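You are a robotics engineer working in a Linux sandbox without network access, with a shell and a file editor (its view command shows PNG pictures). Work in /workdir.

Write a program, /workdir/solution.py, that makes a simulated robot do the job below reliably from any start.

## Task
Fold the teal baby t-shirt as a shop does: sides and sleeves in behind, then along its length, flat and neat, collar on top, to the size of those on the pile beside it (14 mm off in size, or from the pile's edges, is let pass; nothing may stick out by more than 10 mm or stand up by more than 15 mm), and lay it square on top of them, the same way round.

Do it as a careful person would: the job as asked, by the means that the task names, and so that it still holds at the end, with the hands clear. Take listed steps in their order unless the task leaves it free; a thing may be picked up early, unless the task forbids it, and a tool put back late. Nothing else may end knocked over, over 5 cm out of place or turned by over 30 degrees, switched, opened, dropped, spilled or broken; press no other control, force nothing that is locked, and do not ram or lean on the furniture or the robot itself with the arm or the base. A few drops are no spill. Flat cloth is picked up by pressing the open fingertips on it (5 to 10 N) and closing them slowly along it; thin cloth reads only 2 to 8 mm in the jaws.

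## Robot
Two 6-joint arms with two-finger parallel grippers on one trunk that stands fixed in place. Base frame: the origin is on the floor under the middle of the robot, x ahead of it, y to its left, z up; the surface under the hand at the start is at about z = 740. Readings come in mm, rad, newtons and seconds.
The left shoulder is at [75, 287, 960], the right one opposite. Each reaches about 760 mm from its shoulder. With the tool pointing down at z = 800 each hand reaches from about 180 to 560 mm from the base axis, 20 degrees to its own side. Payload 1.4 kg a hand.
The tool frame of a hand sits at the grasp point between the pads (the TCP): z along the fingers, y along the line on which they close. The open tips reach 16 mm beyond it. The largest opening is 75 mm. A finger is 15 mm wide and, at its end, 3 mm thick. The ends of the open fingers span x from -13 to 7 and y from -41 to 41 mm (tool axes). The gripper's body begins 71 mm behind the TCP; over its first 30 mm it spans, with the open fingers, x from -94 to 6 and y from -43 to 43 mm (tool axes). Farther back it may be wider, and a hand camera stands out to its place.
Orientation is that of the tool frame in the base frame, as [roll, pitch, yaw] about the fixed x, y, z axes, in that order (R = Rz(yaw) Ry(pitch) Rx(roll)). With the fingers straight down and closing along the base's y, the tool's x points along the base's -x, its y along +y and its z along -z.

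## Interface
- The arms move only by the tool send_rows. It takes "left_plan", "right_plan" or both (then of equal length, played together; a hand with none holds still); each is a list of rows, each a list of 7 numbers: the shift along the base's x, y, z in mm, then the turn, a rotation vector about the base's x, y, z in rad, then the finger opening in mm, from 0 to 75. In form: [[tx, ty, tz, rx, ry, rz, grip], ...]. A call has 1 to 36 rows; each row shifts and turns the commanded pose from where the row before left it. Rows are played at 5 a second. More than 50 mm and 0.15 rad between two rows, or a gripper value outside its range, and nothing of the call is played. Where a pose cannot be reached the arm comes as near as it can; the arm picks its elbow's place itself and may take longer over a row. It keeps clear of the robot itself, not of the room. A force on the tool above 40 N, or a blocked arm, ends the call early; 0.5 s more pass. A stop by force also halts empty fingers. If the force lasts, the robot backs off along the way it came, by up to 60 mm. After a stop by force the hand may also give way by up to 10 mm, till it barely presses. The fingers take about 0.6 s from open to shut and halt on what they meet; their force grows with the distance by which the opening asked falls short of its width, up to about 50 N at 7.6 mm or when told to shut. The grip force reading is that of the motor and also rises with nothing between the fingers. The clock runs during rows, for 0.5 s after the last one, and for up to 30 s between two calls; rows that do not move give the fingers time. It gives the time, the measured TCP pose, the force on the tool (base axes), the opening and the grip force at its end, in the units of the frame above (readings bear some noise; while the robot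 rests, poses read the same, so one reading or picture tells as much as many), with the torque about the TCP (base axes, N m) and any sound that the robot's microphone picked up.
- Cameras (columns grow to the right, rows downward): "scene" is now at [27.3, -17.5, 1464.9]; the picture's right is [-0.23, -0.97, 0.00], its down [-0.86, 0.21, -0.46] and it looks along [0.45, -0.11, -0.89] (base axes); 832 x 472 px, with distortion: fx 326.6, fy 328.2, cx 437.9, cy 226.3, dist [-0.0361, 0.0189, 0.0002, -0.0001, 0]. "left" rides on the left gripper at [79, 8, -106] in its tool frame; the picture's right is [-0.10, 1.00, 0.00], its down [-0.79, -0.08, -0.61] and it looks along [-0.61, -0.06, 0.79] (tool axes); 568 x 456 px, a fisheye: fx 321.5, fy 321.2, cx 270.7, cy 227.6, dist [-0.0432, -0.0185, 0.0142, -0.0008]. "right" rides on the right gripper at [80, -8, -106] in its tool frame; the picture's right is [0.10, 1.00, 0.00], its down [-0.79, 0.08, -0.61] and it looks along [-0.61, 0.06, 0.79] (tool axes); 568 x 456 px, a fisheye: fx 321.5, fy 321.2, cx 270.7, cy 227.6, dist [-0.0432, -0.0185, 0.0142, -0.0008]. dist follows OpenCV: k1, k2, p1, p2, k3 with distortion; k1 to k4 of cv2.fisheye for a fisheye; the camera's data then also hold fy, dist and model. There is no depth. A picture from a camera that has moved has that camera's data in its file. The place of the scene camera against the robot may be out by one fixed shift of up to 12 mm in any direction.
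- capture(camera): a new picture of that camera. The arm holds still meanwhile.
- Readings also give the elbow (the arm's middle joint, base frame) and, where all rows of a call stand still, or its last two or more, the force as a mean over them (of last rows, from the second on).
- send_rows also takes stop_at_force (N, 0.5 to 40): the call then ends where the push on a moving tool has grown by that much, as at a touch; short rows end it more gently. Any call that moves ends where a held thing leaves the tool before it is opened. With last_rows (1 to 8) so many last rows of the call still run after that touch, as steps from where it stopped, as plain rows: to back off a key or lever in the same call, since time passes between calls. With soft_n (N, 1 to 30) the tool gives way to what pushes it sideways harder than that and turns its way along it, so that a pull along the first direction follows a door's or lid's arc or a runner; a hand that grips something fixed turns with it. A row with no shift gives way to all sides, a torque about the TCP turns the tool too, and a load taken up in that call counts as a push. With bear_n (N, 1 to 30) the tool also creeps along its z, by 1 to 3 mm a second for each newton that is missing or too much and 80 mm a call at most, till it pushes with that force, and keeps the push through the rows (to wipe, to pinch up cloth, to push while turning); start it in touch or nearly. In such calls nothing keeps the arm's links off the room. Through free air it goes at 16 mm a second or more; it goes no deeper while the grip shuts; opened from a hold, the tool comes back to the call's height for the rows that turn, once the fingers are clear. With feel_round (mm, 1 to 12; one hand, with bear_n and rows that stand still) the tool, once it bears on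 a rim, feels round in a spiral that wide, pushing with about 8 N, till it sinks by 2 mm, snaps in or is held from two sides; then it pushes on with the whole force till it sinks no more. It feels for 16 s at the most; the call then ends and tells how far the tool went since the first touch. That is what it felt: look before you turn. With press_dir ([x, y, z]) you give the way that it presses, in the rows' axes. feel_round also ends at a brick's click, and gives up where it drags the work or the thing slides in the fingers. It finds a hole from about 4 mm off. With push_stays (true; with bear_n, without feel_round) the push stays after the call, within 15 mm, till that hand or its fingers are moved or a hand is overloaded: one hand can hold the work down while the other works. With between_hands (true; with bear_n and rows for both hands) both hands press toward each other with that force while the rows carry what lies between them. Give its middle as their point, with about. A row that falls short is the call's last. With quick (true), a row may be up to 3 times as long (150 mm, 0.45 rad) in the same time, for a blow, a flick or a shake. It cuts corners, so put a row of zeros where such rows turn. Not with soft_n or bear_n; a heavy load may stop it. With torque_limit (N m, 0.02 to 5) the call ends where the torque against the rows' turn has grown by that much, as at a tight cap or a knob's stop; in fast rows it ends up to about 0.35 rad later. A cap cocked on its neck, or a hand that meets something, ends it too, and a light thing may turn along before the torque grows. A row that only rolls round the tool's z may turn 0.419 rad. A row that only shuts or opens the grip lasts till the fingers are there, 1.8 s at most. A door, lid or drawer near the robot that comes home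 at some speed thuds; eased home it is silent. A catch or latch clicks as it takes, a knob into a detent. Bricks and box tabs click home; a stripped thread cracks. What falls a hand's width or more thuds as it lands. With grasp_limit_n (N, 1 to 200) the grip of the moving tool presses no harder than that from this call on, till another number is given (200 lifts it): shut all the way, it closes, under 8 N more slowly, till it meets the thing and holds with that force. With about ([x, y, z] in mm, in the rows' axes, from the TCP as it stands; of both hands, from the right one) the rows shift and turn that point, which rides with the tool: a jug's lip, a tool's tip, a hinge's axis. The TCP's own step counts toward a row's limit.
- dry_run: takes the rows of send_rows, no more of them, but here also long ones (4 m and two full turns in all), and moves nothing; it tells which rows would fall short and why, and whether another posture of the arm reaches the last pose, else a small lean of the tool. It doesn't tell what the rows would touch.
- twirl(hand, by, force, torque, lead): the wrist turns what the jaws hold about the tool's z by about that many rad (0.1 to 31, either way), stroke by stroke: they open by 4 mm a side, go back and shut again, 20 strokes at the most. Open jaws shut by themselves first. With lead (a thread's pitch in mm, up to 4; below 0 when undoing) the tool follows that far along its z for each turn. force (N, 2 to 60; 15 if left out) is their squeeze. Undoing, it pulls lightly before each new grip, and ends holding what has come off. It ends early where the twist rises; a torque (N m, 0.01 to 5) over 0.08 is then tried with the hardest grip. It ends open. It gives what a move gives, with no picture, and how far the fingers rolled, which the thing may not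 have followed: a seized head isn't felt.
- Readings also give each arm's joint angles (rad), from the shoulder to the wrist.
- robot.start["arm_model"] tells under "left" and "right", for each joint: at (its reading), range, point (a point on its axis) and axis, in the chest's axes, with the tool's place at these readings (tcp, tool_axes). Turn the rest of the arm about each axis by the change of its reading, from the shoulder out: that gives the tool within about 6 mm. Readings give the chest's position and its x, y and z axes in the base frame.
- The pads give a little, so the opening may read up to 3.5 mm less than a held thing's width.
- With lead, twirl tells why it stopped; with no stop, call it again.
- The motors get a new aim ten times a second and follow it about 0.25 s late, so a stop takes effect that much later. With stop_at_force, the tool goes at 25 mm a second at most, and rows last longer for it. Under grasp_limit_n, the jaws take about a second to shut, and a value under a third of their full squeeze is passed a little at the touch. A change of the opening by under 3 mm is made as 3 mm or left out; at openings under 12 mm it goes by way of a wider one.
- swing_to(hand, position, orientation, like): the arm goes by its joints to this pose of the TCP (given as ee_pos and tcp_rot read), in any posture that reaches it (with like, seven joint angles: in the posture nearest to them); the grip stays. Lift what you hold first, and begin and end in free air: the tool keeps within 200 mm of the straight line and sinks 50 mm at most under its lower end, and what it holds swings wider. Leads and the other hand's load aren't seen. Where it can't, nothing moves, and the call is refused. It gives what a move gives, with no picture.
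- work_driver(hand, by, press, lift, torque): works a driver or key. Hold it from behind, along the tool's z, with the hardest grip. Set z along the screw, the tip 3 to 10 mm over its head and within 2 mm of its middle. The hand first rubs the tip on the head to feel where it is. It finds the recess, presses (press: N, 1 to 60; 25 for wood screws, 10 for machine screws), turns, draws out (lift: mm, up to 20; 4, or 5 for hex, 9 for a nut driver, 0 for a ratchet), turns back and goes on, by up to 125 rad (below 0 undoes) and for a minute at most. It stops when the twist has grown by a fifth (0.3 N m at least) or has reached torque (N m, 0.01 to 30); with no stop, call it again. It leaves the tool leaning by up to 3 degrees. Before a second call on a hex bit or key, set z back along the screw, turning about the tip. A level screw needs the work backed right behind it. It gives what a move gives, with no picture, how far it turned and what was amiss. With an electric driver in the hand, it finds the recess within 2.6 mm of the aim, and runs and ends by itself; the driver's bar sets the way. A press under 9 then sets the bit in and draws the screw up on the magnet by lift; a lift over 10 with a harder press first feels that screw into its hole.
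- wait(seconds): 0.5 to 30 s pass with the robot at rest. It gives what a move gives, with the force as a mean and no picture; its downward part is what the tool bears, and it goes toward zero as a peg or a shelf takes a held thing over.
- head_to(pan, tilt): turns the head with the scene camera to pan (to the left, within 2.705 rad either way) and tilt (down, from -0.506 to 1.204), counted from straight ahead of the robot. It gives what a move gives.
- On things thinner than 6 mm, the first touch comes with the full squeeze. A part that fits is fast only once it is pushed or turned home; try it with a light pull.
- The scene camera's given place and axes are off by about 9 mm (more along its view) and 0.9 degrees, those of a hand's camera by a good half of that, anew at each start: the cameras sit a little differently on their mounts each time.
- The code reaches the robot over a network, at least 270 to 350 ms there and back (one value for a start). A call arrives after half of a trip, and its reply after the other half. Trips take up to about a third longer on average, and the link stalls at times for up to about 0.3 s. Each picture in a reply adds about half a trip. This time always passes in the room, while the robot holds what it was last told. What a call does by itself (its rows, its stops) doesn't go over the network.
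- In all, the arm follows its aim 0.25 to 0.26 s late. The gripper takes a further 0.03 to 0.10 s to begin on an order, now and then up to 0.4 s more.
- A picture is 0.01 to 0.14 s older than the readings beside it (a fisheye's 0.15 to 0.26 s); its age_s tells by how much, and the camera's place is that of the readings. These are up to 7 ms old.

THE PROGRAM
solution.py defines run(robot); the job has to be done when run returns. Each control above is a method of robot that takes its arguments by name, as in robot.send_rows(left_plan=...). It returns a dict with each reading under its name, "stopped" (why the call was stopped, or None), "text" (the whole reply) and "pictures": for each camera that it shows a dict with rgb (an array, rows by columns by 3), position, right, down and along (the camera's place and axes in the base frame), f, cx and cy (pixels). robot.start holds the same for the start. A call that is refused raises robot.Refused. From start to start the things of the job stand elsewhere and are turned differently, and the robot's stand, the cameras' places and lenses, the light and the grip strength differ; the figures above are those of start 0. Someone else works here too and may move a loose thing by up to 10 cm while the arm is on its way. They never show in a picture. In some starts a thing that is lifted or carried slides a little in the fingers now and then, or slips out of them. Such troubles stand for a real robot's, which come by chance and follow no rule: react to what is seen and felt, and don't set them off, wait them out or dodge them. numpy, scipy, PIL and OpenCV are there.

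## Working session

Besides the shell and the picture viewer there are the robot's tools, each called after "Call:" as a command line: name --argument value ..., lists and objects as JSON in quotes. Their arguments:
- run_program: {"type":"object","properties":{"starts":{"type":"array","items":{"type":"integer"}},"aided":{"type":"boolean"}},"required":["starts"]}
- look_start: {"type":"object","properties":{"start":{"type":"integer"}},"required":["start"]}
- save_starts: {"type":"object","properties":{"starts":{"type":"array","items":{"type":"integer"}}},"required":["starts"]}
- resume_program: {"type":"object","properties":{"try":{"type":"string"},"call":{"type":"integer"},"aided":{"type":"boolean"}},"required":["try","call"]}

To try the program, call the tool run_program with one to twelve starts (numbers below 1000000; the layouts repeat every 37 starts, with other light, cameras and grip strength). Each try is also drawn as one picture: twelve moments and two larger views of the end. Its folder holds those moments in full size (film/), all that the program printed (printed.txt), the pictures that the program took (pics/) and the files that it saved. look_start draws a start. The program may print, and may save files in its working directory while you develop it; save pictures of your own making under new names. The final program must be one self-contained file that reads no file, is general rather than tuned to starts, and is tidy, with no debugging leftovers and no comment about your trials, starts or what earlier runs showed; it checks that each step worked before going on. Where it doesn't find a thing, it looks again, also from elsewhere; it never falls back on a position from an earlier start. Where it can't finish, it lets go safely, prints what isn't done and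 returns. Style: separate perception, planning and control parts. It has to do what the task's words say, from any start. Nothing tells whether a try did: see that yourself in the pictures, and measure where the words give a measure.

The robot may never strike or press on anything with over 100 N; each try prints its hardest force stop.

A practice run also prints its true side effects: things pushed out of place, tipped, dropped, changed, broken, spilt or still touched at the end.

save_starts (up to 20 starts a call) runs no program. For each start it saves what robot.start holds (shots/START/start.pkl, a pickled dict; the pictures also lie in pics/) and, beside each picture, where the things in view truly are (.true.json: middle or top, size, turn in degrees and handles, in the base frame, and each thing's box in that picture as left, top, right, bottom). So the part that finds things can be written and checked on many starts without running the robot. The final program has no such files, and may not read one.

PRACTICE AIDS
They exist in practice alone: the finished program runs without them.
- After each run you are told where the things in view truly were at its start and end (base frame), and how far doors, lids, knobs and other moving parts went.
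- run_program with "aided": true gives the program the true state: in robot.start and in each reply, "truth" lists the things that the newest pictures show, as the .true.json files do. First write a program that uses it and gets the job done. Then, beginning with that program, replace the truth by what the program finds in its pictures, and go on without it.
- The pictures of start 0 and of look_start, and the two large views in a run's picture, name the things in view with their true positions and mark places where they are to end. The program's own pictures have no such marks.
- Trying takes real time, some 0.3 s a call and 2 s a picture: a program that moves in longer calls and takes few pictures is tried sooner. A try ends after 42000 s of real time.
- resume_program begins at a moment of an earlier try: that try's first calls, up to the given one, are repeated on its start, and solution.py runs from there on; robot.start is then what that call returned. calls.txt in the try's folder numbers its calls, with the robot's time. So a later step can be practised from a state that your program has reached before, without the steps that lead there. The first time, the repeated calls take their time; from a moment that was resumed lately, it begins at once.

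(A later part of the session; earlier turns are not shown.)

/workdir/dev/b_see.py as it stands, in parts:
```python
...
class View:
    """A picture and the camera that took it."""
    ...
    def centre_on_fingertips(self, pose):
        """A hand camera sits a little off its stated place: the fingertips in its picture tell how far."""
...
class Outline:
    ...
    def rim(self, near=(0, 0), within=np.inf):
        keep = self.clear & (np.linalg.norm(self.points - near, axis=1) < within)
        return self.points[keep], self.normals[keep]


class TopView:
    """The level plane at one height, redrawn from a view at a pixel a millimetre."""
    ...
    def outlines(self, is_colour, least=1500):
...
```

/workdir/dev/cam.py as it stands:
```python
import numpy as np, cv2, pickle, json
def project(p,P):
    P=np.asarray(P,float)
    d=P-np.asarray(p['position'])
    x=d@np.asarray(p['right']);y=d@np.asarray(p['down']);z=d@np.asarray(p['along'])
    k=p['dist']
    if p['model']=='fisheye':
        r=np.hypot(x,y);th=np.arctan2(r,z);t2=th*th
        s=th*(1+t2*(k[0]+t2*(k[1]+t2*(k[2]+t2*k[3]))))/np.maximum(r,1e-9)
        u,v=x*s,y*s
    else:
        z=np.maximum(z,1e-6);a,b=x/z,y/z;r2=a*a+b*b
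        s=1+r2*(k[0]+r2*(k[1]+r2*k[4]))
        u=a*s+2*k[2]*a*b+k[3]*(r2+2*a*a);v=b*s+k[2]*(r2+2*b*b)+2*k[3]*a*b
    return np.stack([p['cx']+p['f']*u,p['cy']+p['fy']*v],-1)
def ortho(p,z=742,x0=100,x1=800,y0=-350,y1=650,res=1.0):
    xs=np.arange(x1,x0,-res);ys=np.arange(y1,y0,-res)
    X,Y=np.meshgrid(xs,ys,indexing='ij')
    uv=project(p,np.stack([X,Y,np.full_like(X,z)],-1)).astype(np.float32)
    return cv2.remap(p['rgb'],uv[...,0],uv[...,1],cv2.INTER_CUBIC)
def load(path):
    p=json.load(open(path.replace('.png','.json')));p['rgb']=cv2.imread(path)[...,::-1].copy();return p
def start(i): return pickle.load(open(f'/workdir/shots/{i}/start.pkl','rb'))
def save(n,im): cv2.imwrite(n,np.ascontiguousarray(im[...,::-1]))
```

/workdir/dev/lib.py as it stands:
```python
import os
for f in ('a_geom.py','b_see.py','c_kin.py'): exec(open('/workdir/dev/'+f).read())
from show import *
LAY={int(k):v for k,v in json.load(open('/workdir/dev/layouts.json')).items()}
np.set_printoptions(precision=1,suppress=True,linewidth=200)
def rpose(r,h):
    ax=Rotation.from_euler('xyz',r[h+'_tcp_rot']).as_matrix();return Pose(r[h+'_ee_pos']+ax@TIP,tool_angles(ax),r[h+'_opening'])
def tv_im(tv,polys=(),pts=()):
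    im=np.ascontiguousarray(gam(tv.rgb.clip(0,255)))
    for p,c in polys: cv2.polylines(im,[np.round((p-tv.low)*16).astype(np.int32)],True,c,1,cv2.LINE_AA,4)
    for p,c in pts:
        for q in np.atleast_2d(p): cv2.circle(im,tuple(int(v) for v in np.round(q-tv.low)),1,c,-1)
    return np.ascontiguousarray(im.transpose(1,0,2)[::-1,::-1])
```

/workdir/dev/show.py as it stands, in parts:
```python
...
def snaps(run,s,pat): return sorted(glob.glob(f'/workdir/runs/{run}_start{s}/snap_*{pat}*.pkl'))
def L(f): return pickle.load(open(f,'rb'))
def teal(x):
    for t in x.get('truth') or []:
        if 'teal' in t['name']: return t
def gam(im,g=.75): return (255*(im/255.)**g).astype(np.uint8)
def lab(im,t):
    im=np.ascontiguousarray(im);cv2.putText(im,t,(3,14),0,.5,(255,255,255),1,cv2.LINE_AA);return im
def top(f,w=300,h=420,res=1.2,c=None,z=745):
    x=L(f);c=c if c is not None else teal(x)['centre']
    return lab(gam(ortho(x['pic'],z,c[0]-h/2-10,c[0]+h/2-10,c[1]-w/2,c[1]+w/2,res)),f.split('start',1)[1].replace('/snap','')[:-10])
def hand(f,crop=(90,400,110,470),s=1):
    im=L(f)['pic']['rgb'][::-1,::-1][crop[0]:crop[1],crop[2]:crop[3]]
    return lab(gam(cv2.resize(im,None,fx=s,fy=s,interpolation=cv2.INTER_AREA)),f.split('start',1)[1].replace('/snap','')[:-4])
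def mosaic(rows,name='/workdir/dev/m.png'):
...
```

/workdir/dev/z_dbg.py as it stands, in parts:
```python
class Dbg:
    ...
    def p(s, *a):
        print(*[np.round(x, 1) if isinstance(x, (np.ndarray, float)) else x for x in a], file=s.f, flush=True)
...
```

View /workdir/dev/m.png

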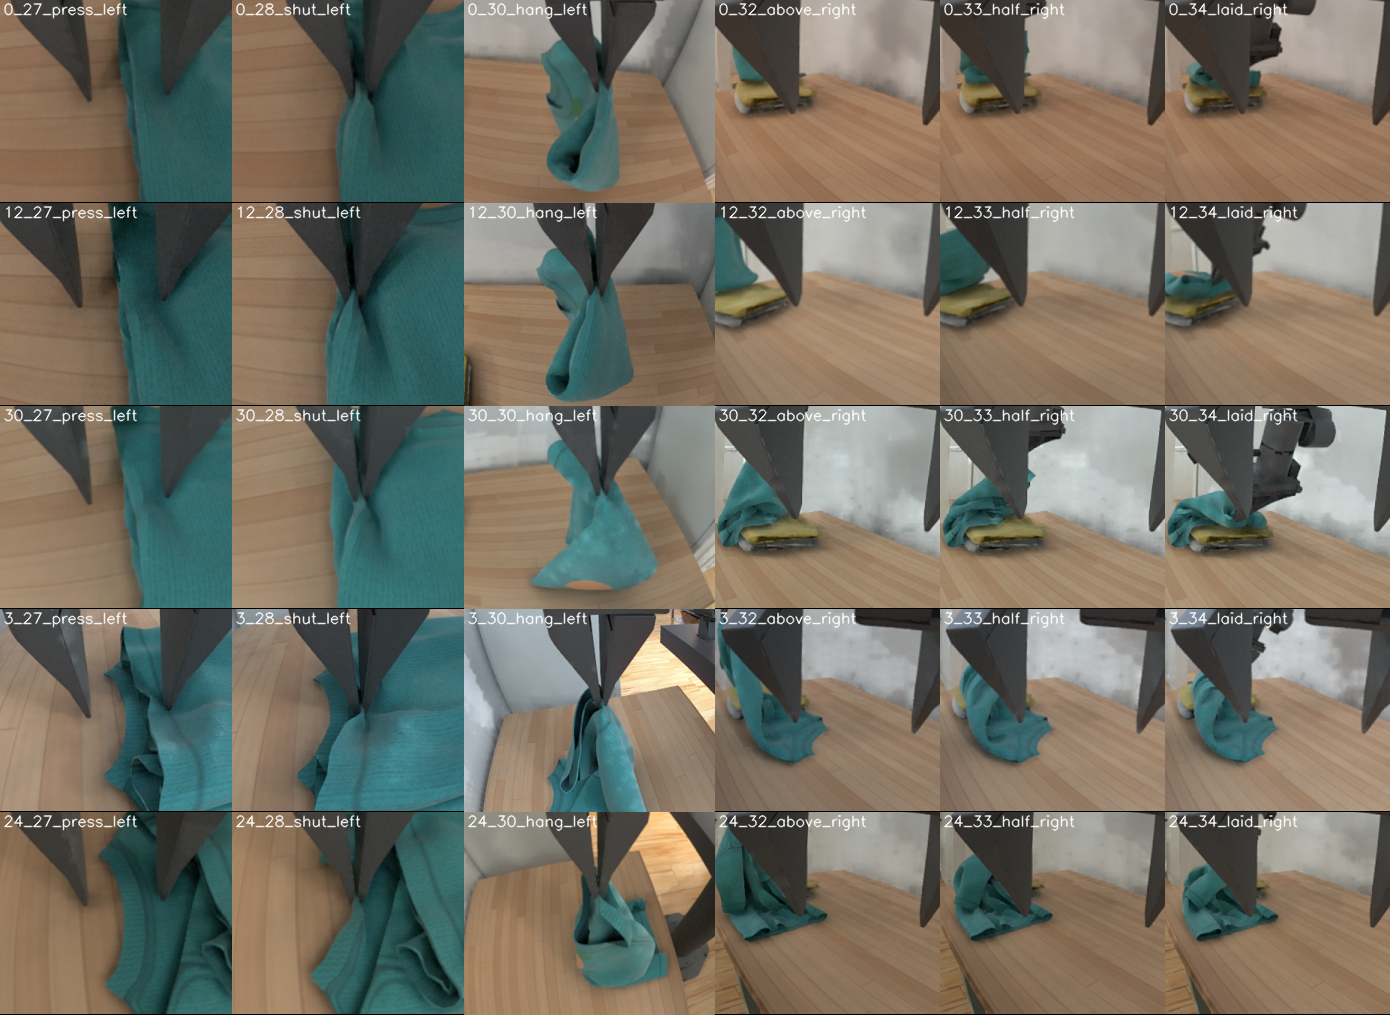

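View /workdir/runs/008_start12/film.png

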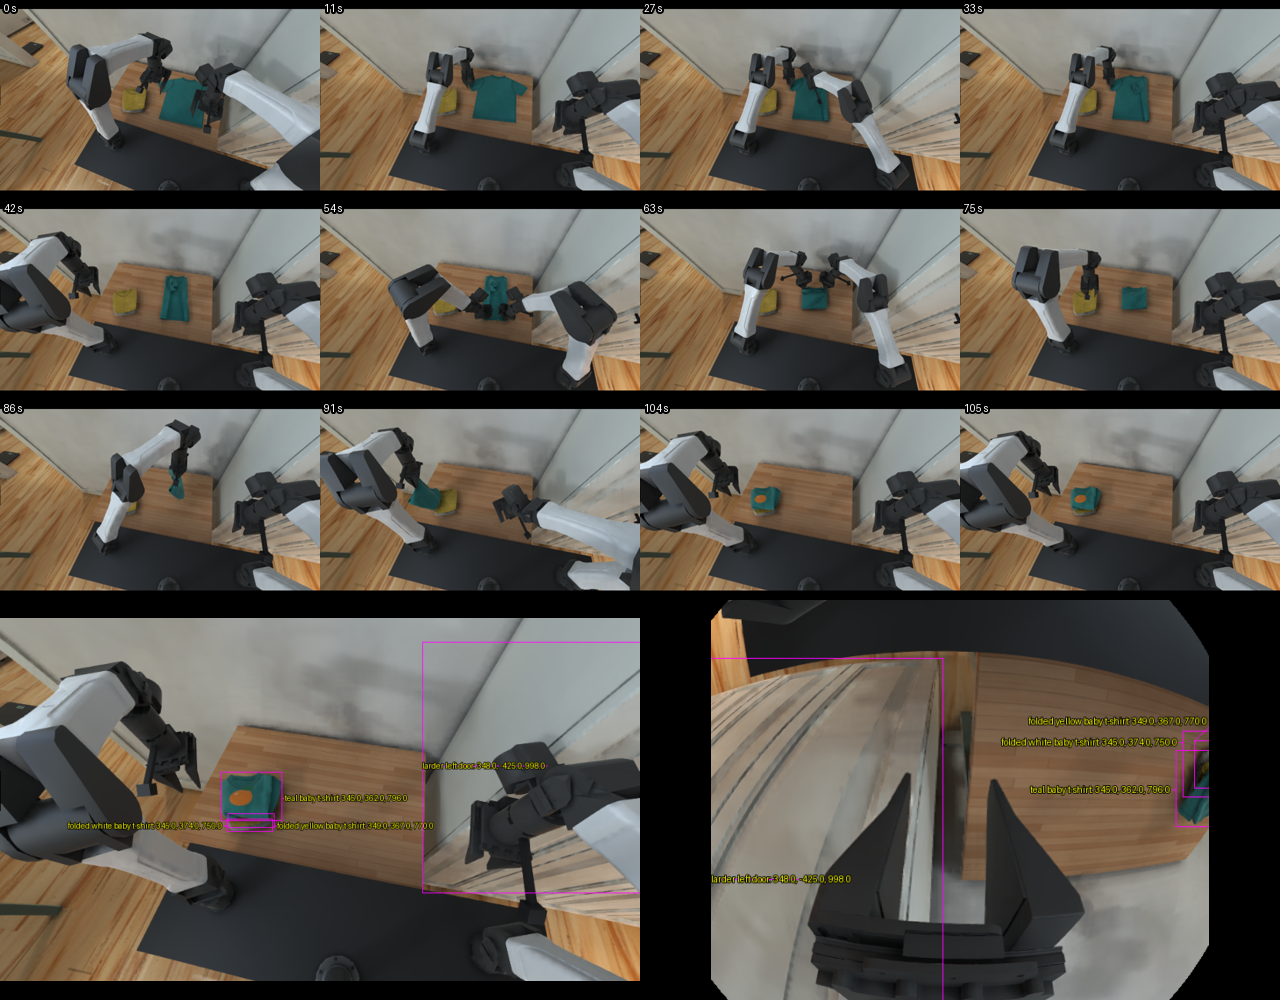

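```bash
cd /workdir/dev; grep "TRUE" ../runs/008_start12/log.txt | grep -v pile | tail -5 | cut -c1-300; grep -h "TRUE packet" ../runs/008_start{0,3,7}/log.txt | cut -c1-200; grep -h "^packet\|RESULT" ../runs/008_start{0,12,3,7}/log.txt; cat > t.py <<'E'
from show import *
rows=[]
for s in [0,12]:
    f=snaps('008',s,'')
    g=lambda t:[x for x in f if t in x]
    r=[]
    for t in ('hang_scene','above_scene'):
        x=L(g(t)[-1]);c=project(x['pic'],np.array(x['reading']['left_ee_pos'])-[0,0,80]).astype(int)
        r.append(cv2.resize(gam(x['pic']['rgb'][c[1]-70:c[1]+70,c[0]-70:c[0]+70]),None,fx=2.4,fy=2.4,interpolation=cv2.INTER_CUBIC))
    r+=[hand(g('over_left')[-1],(100,456,60,500),.94),hand(g('end_right')[-1],(170,290,60,260),1.6)]
    rows.append(r)
mosaic(rows)
E
python3 t.py
```

```text
   TRUE hemheld {'centre': [428, 56, 753], 'top_z': 780, 'own_corners': [[504, 9, 773], [485, 114, 779], [430, 53, 770], [427, 85, 750]], 'lies_open': 0.29, 'neck': [517, 66, 742]}
   TRUE packet {'centre': [427, 56, 753], 'top_z': 776, 'own_corners': [[527, 12, 747], [500, 115, 755], [427, 54, 770], [426, 86, 751]], 'lies_open': 0.3, 'neck': [517, 66, 742]}
   TRUE hang {'centre': [449, 52, 877], 'top_z': 992, 'own_corners': [[546, 89, 801], [506, 72, 950], [467, 24, 860], [452, 44, 896]], 'lies_open': 0.12, 'neck': [510, 106, 884]}
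   TRUE above {'centre': [311, 441, 864], 'top_z': 969, 'own_corners': [[413, 446, 783], [370, 480, 928], [330, 417, 848], [316, 440, 873]], 'lies_open': 0.16, 'neck': [366, 502, 858]}
   TRUE end {'centre': [345, 362, 796], 'top_z': 826, 'own_corners': [[418, 438, 784], [440, 318, 788], [347, 375, 787], [351, 362, 803]], 'lies_open': 0.28, 'neck': [420, 404, 792]}
   TRUE packet {'centre': [432, -35, 752], 'top_z': 773, 'own_corners': [[520, -80, 755], [521, -13, 746], [450, -82, 752], [444, 8, 746]], 'lies_open': 0.28, 'neck': [518, -38, 742]}
   TRUE packet {'centre': [433, 7, 751], 'top_z': 772, 'own_corners': [[518, -41, 746], [524, 48, 751], [445, -36, 750], [457, 46, 746]], 'lies_open': 0.29, 'neck': [521, 3, 742]}
   TRUE packet {'centre': [428, 43, 753], 'top_z': 777, 'own_corners': [[511, -26, 742], [515, 118, 754], [431, 44, 772], [413, 23, 760]], 'lies_open': 0.32, 'neck': [520, 55, 742]}
packet [449.1 -43.6] -0.5 [171.9 155.1]
packet [504.7 305.9] -10.5 [158.5 168.6]
RESULT [6.9 4.8] -3.1 [158.5 168.6]
packet [429.7  55.9] 9.9 [175.2 172.1]
packet [346.4 365.1] 10.4 [167.  196.8]
RESULT [ 9. -3.] -12.5 [167.  196.8]
packet [448.7  14.9] -2.0 [174.6 164.9]
packet [364.2 247.9] -13.6 [139.4 287.2]
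RESULT [-12.  -99.2] -10.0 [139.4 287.2]
packet [432.6  54.2] 3.2 [174.9 189.1]
```

View /workdir/dev/m.png

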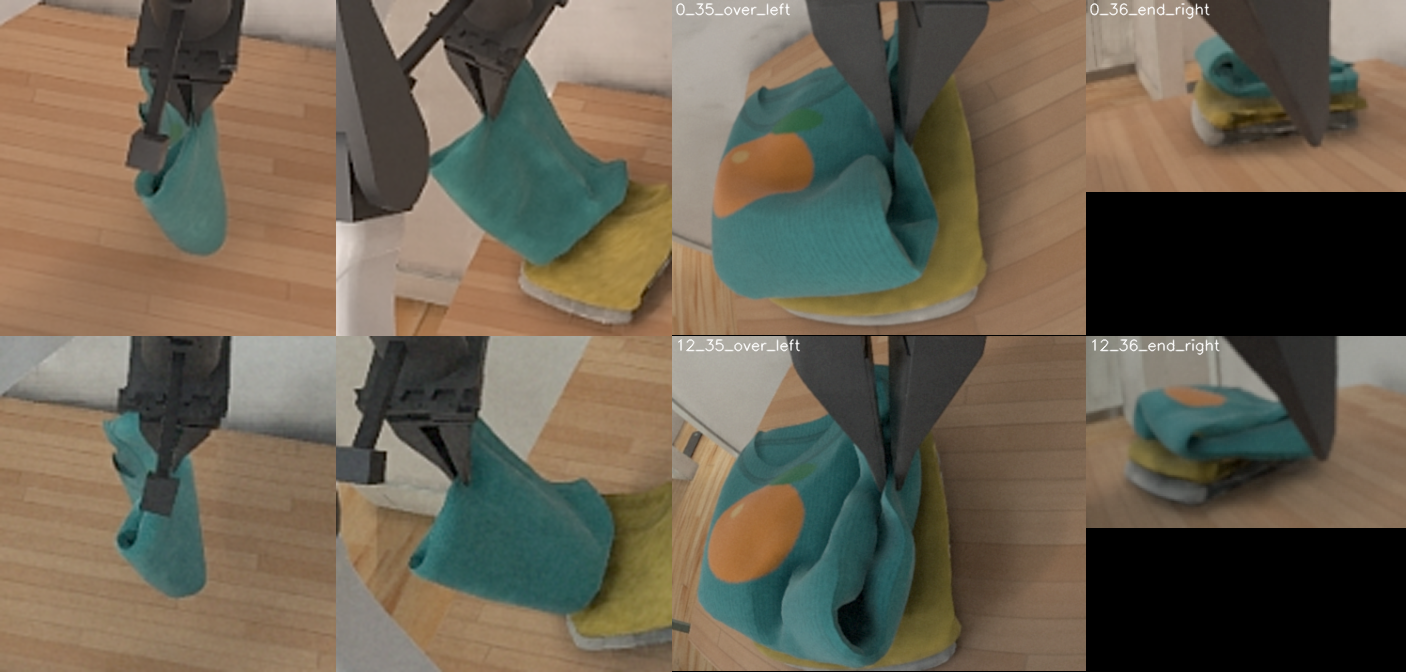

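```bash
cd /workdir/dev; cat > t.py <<'E'
from show import *
rows=[]
for ss in [(0,3),(12,17),(7,30),(24,2)]:
    r=[]
    for s in ss:
        f=snaps('008',s,'')
        g=lambda t:[x for x in f if t in x]
        r+=[hand(g('shut_left')[0],(130,400,130,440),.7),hand(g('over_left')[0],(130,400,100,440),.7),top(g('folded')[1],w=240,h=280,res=1.15,c=np.array(teal(L(g('folded')[1]))['centre'][:2])+[70,0])]
    rows.append(r)
mosaic(rows)
E
python3 t.py; for s in 0 12 17 ; do grep -v TRUE ../runs/008_start$s/log.txt | sed -n 3,32p | cut -c1-200 | grep -v "route"; done | grep -v "n[12][0-9] " | head -60
```

```text
lift 2.7 F [279.  -39.5] -1.3 edges [ 743 -311] pile [497.3 301.9] -7.3
cuff left spare 13.2 [21.  1.  0.] [-19.  30.   9.]
   align left True [-11.9   5.4   0. ] turn -1.2 share 91 scale 98
 t13.1 w78 n9 bear_n,press_dir |l tip [492 149 739] err [-1 -0.4 -3.6] r[-1 0 0] F [-4 1 9] op 31.0 
 t15.6 w166 n7 bear_n,press_dir |l tip [494 140 740] err [-3.7 3.3 -2.8] r[-0 1 -0] F [-6 5 9] op 2.9 
cuff right spare 7.8 [-23.   0.   0.] [ 16.  18. -15.]
cuff right spare 7.8 [-23.   0.   0.] [ 16.  18. -15.]
   align right True [-9.5 10.4  0. ] turn 0.0 share 96 scale 97
 t21.9 w461 n7 bear_n,press_dir |r tip [ 488 -224 740] err [ 0.7 -1.4 -3.2] r[-0 -0 0] F [-4 -2 9] op 30.8 
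 t24.4 w579 n7 bear_n,press_dir |r tip [ 491 -212 740] err [-1.7 -2.5 -2.9] r[-0 1 0] F [-6 -2 8] op 2.0 
cuff right spare 7.7 [-23.   0.   0.] [ 16.  18. -13.]
      ['right hand out of reach, approached as far as the arm can: row 4 (row 4: the arm would meet the other arm; short by 14.0 mm and 0.0 rad)']
drift [-2.2 -2.7] [347.5  11.5] widths [[136.5 135.  134.5 169.1 132.6]
 [ 83.8  81.2  79.8  80.1  82.3]]
cuff left spare 7.6 [21.  1.  0.] [-14.  28.   8.]
drift [-0.1 -3.1] [349.8  -6.9] widths [[78.6 77.  75.4 77.9 79.4]
 [79.5 77.1 75.6 74.2 74.7]]
hem spare 22.3 [array([-90.,  30.,   0.]), array([90., 30.,  0.])]
   align left True [-8.4 -1.5 -0.8] turn 3.4 share 90 scale 96
   align right True [-5.  15.3 -0.9] turn 0.4 share 100 scale 97
 t53.0 w1360 n7 bear_n,press_dir |l tip [276  7 745] err [ 7.5 -8.3 3.2] r[-3 -2 -0] F [ 0 -0 5] op 34.5 |r tip [278 -85 746] err [5.2 7.3 4 ] r[ 2 -2 0] F [-0 0 5] op 35.0 
 t56.1 w1483 n7 bear_n,press_dir |l tip [286  7 745] err [ 1.8 -7.7 3 ] r[-2 -0 -0] F [-4 2 9] op 2.6 |r tip [288 -85 746] err [-0.3 7  3.5] r[ 2 -0 0] F [-4 -1 7] op 2.4 
lift 4.0 F [278.2  31.4] 4.8 edges [ 675 -201] pile [337.1 363.9] 22.7
cuff left spare 8.7 [26. -7.  0.] [-14.  18.  15.]
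   align left True [7.7 0.7 0. ] turn 4.7 share 100 scale 91
 t11.0 w72 n7 bear_n,press_dir |l tip [489 237 742] err [-2.1 -1.9 -0.7] r[-0 0 0] F [3 1 8] op 31.1 
 t13.5 w148 n7 bear_n,press_dir |l tip [491 228 742] err [-6.5 2.1 -0.5] r[ 0 1 -0] F [-8 4 8] op 1.9 
cuff right spare 7.5 [-19.  23.   0.] [ 24.  31. -12.]
cuff right spare 7.5 [-19.  23.   0.] [ 24.  31. -12.]
   align right True [3.  6.9 0. ] turn 2.8 share 91 scale 99
 t20.5 w466 n7 bear_n,press_dir |r tip [ 520 -131 744] err [2.2 0.2 0.5] r[ 0 -1 0] F [2 0 9] op 30.9 
 t23.1 w579 n7 bear_n,press_dir |r tip [ 526 -121 744] err [ 4 -3  1.1] r[-0 -1 0] F [-6 -3 9] op 1.7 
cuff right spare 7.4 [-19.  23.   0.] [ 26.  33. -13.]
drift [-1.9 -4.2] [347.6  15.4] widths [[138.5 137.  135.5 174.5 132.1]
 [ 89.2  85.6  80.9  80.3  80.7]]
cuff left spare 7.9 [26. -7.  0.] [-7. 19. 13.]
drift [-0.1  1.1] [349.9  -1.2] widths [[89.7 85.9 82.5 80.5 79.6]
 [89.8 86.1 81.5 79.9 79.3]]
hem spare 41.3 [array([-82.,  30.,   0.]), array([98., 30.,  0.])]
   align left True [ 2.  -5.4  1.5] turn 3.1 share 100 scale 96
   align right True [ 9.2 12.1  3.1] turn 2.8 share 90 scale 96
 t51.1 w1363 n7 bear_n,press_dir |l tip [275 88 747] err [ 5.2 -6.9 2.2] r[-2 -2 -0] F [0 1 6] op 34.9 |r tip [299 -24 749] err [2.7 7.7 2.7] r[ 2 -0 0] F [2 2 2] op 35.5 
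 t54.1 w1487 n7 bear_n,press_dir |l tip [286 90 747] err [ 1.2 -7.2 2.6] r[-2 -1 -0] F [-5 1 9] op 2.1 |r tip [308 -24 747] err [-3.4 5.4 1 ] r[ 1 1 -0] F [-4 -2 11] op 2.3 
 t57.4 w1599 n8 |l tip [224 92 865] err [-3.4 2.9 -2.1] r[-0 -0 -0] F [ 0 0 -3] op 2.1 |r tip [254 -35 868] err [-0.1 2.5 0.8] r[0 0 0] F [ 1 0 -3] op 2.1 
lift 12.1 F [232.4  -6.5] -6.4 edges [ 672 -276] pile [351.6 328.4] 23.9
cuff left spare 7.9 [15. -8.  0.] [-24.  20.  13.]
   align left True [ 1.3 21.4  0. ] turn 2.7 share 100 scale 106
 t11.2 w84 n9 bear_n,press_dir |l tip [475 177 744] err [-0.4 -0.7 1.4] r[-0 0 0] F [ 8 -0 10] op 30.9 
 t13.7 w181 n7 bear_n,press_dir |l tip [475 168 744] err [-3.2 3.7 1.1] r[ 0 1 -1] F [-2 3 9] op 1.9 
cuff right spare 8.3 [-28.  -1.   0.] [ 11.  17. -13.]
cuff right spare 8.3 [-28.  -1.   0.] [ 11.  17. -13.]
   align right True [ 8.6 31.9  0. ] turn -1.8 share 100 scale 91
 t20.1 w482 n9 bear_n,press_dir |r tip [ 440 -187 741] err [-0.2 -0.2 -1.6] r[0 0 0] F [ 1 -1 10] op 30.8 
 t22.7 w597 n7 bear_n,press_dir |r tip [ 443 -177 741] err [-4 -2.6 -2.1] r[-0 1 1] F [-4 -2 9] op 1.6 
cuff right spare 7.9 [-28.  -1.   0.] [12. 16. -9.]
drift [ 1.2 -0.9] [350.8  16.9] widths [[136.5 133.9 131.1 166.  115.7]
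 [ 79.4  76.5  75.9  78.7  79.3]]
cuff left spare 8.4 [15. -8.  0.] [-18.  16.  13.]
drift [-0.2  7.4] [349.7  -1.6] widths [[102.8  84.8  66.6  66.8  65.9]
 [ 85.5  81.7  78.9  79.7  78.9]]
```

View /workdir/dev/m.png

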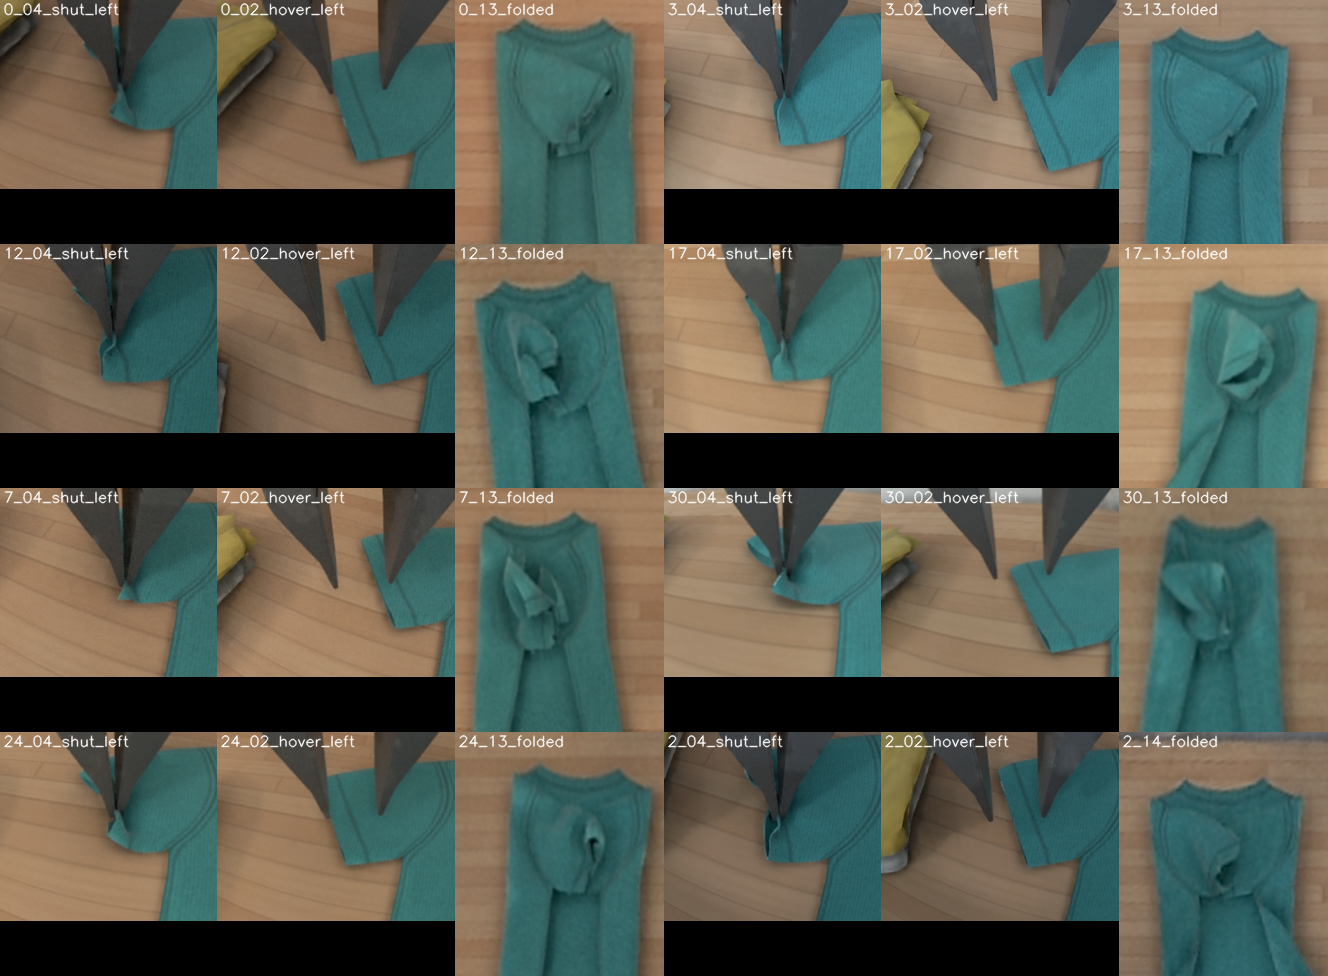

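```bash
cd /workdir/dev; cat > t.py <<'E'
from show import *
rows=[]
for s in [3,12,17,7,2]:
    f=snaps('008',s,'')
    g=lambda t:[x for x in f if t in x]
    c=np.array(teal(L(g('folded')[1]))['centre'][:2])+[0,20]
    T=lambda x:top(x,w=400,h=420,res=1.65,c=c)
    rows.append([T(g('held')[0]),hand(g('_over_right')[0],(130,440,130,440),.82),T(g('folded')[0]),T(g('held')[1]),hand(g('_over_left')[0],(130,440,130,440),.82)])
mosaic(rows)
E
python3 t.py
```

```text
(no output)
```

View /workdir/dev/m.png

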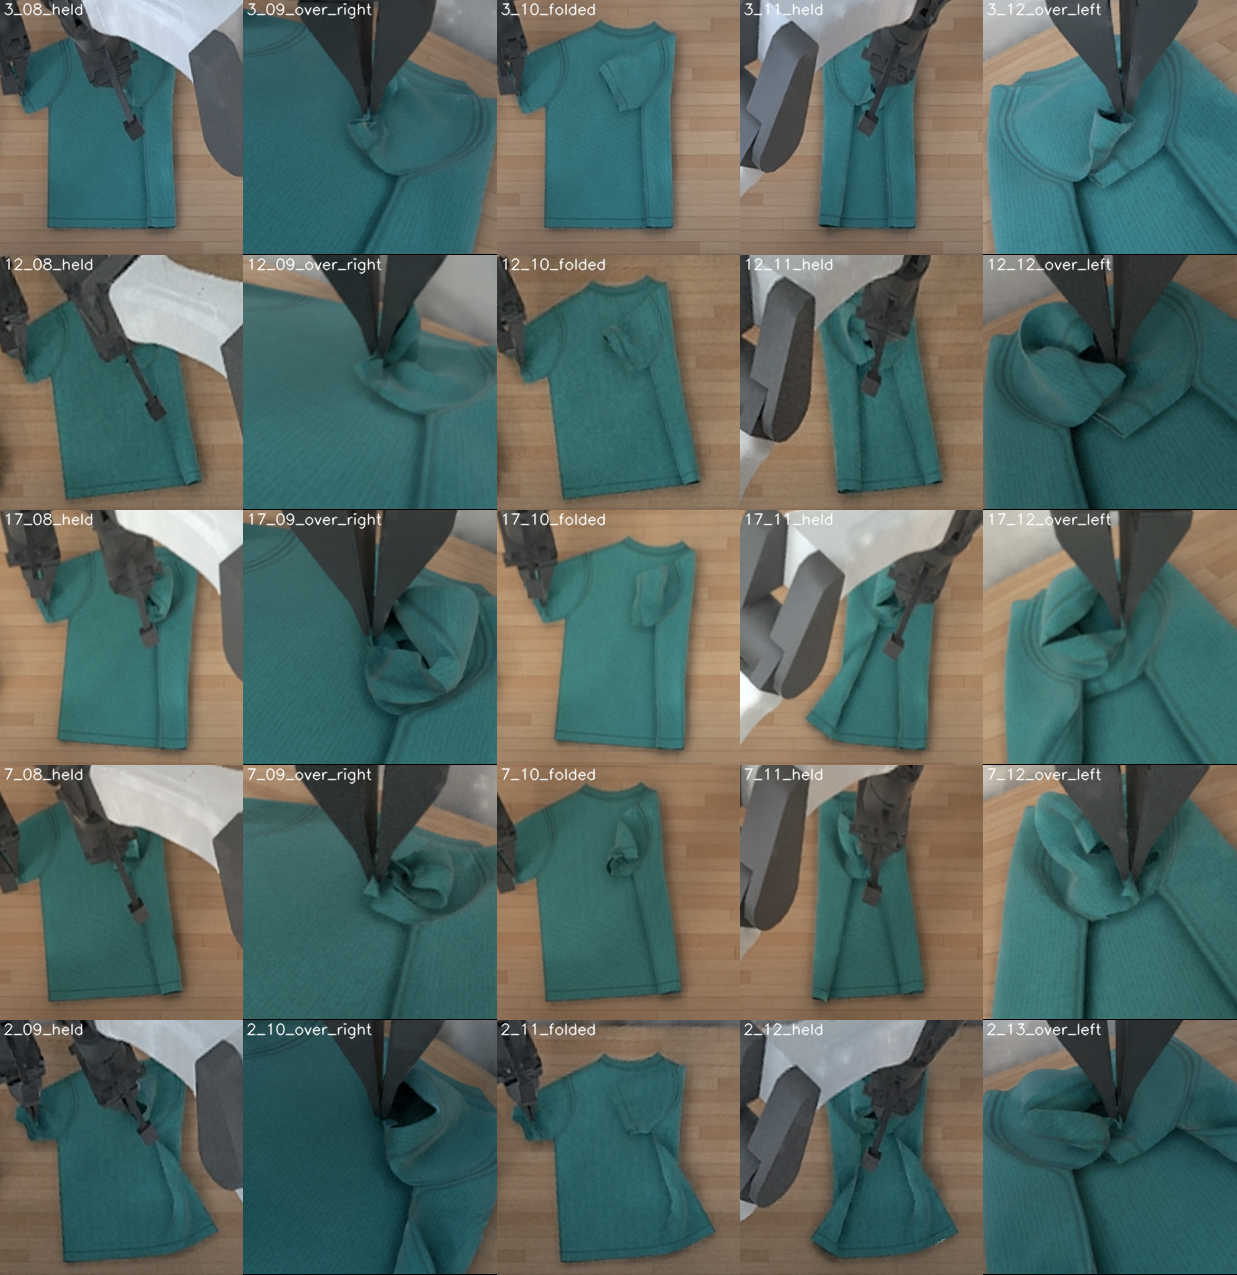

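```bash
cd /workdir/dev; cat > t.py <<'E'
from lib import *
rows=[[],[],[]]
for s in [14,13,24,7]:
    f=snaps('008',s,'hover')
    for ff in f[2:4]:
        x=L(ff);h=ff[:-4].split('_')[-1];w=View(x['pic']);p=rpose(x['reading'],h);ok=w.centre_on_fingertips(p)
        tv=TopView(w,p.tip[:2]-140,p.tip[:2]+140,3);o=tv.outlines(is_teal)[0];r=o.rim(p.tip[:2],105)
        rows[s in(24,7)].append(lab(tv_im(tv,[],[(r[0][::3],(255,255,0)),(p.tip[:2],(255,0,0))]),'%d %s %s'%(s,h,ok)))
for s in [2,11,1]:
    rows[2].append(top(snaps('008',s,'ahead')[0],w=480,h=420,res=1.6))
rows[2].append(hand(snaps('008',24,'shut_left')[1],(130,400,130,440),.8))
rows[0].append(hand(snaps('008',14,'hover')[3],(60,456,100,470),.7))
rows[1].append(hand(snaps('008',3,'shut_left')[1],(130,400,130,440),.8))
mosaic(rows)
E
python3 t.py; grep -h "align" ../runs/008_start*/log.txt | awk '{print $NF}' | sort -n | tr '\n' ' '; grep -c "False" ../runs/008_start*/log.txt | tr '\n' ' '
```

```text
69 89 91 91 91 91 94 95 96 96 96 96 96 96 97 97 97 97 97 97 97 97 97 98 98 98 98 98 99 99 99 99 99 100 101 101 101 101 101 102 102 102 102 103 104 104 104 104 104 104 105 105 105 106 106 106 106 108 109 116 ../runs/008_start0/log.txt:0 ../runs/008_start1/log.txt:1 ../runs/008_start11/log.txt:1 ../runs/008_start12/log.txt:0 ../runs/008_start13/log.txt:0 ../runs/008_start14/log.txt:1 ../runs/008_start17/log.txt:1 ../runs/008_start2/log.txt:0 ../runs/008_start24/log.txt:0 ../runs/008_start3/log.txt:0 ../runs/008_start30/log.txt:0 ../runs/008_start7/log.txt:0 
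```

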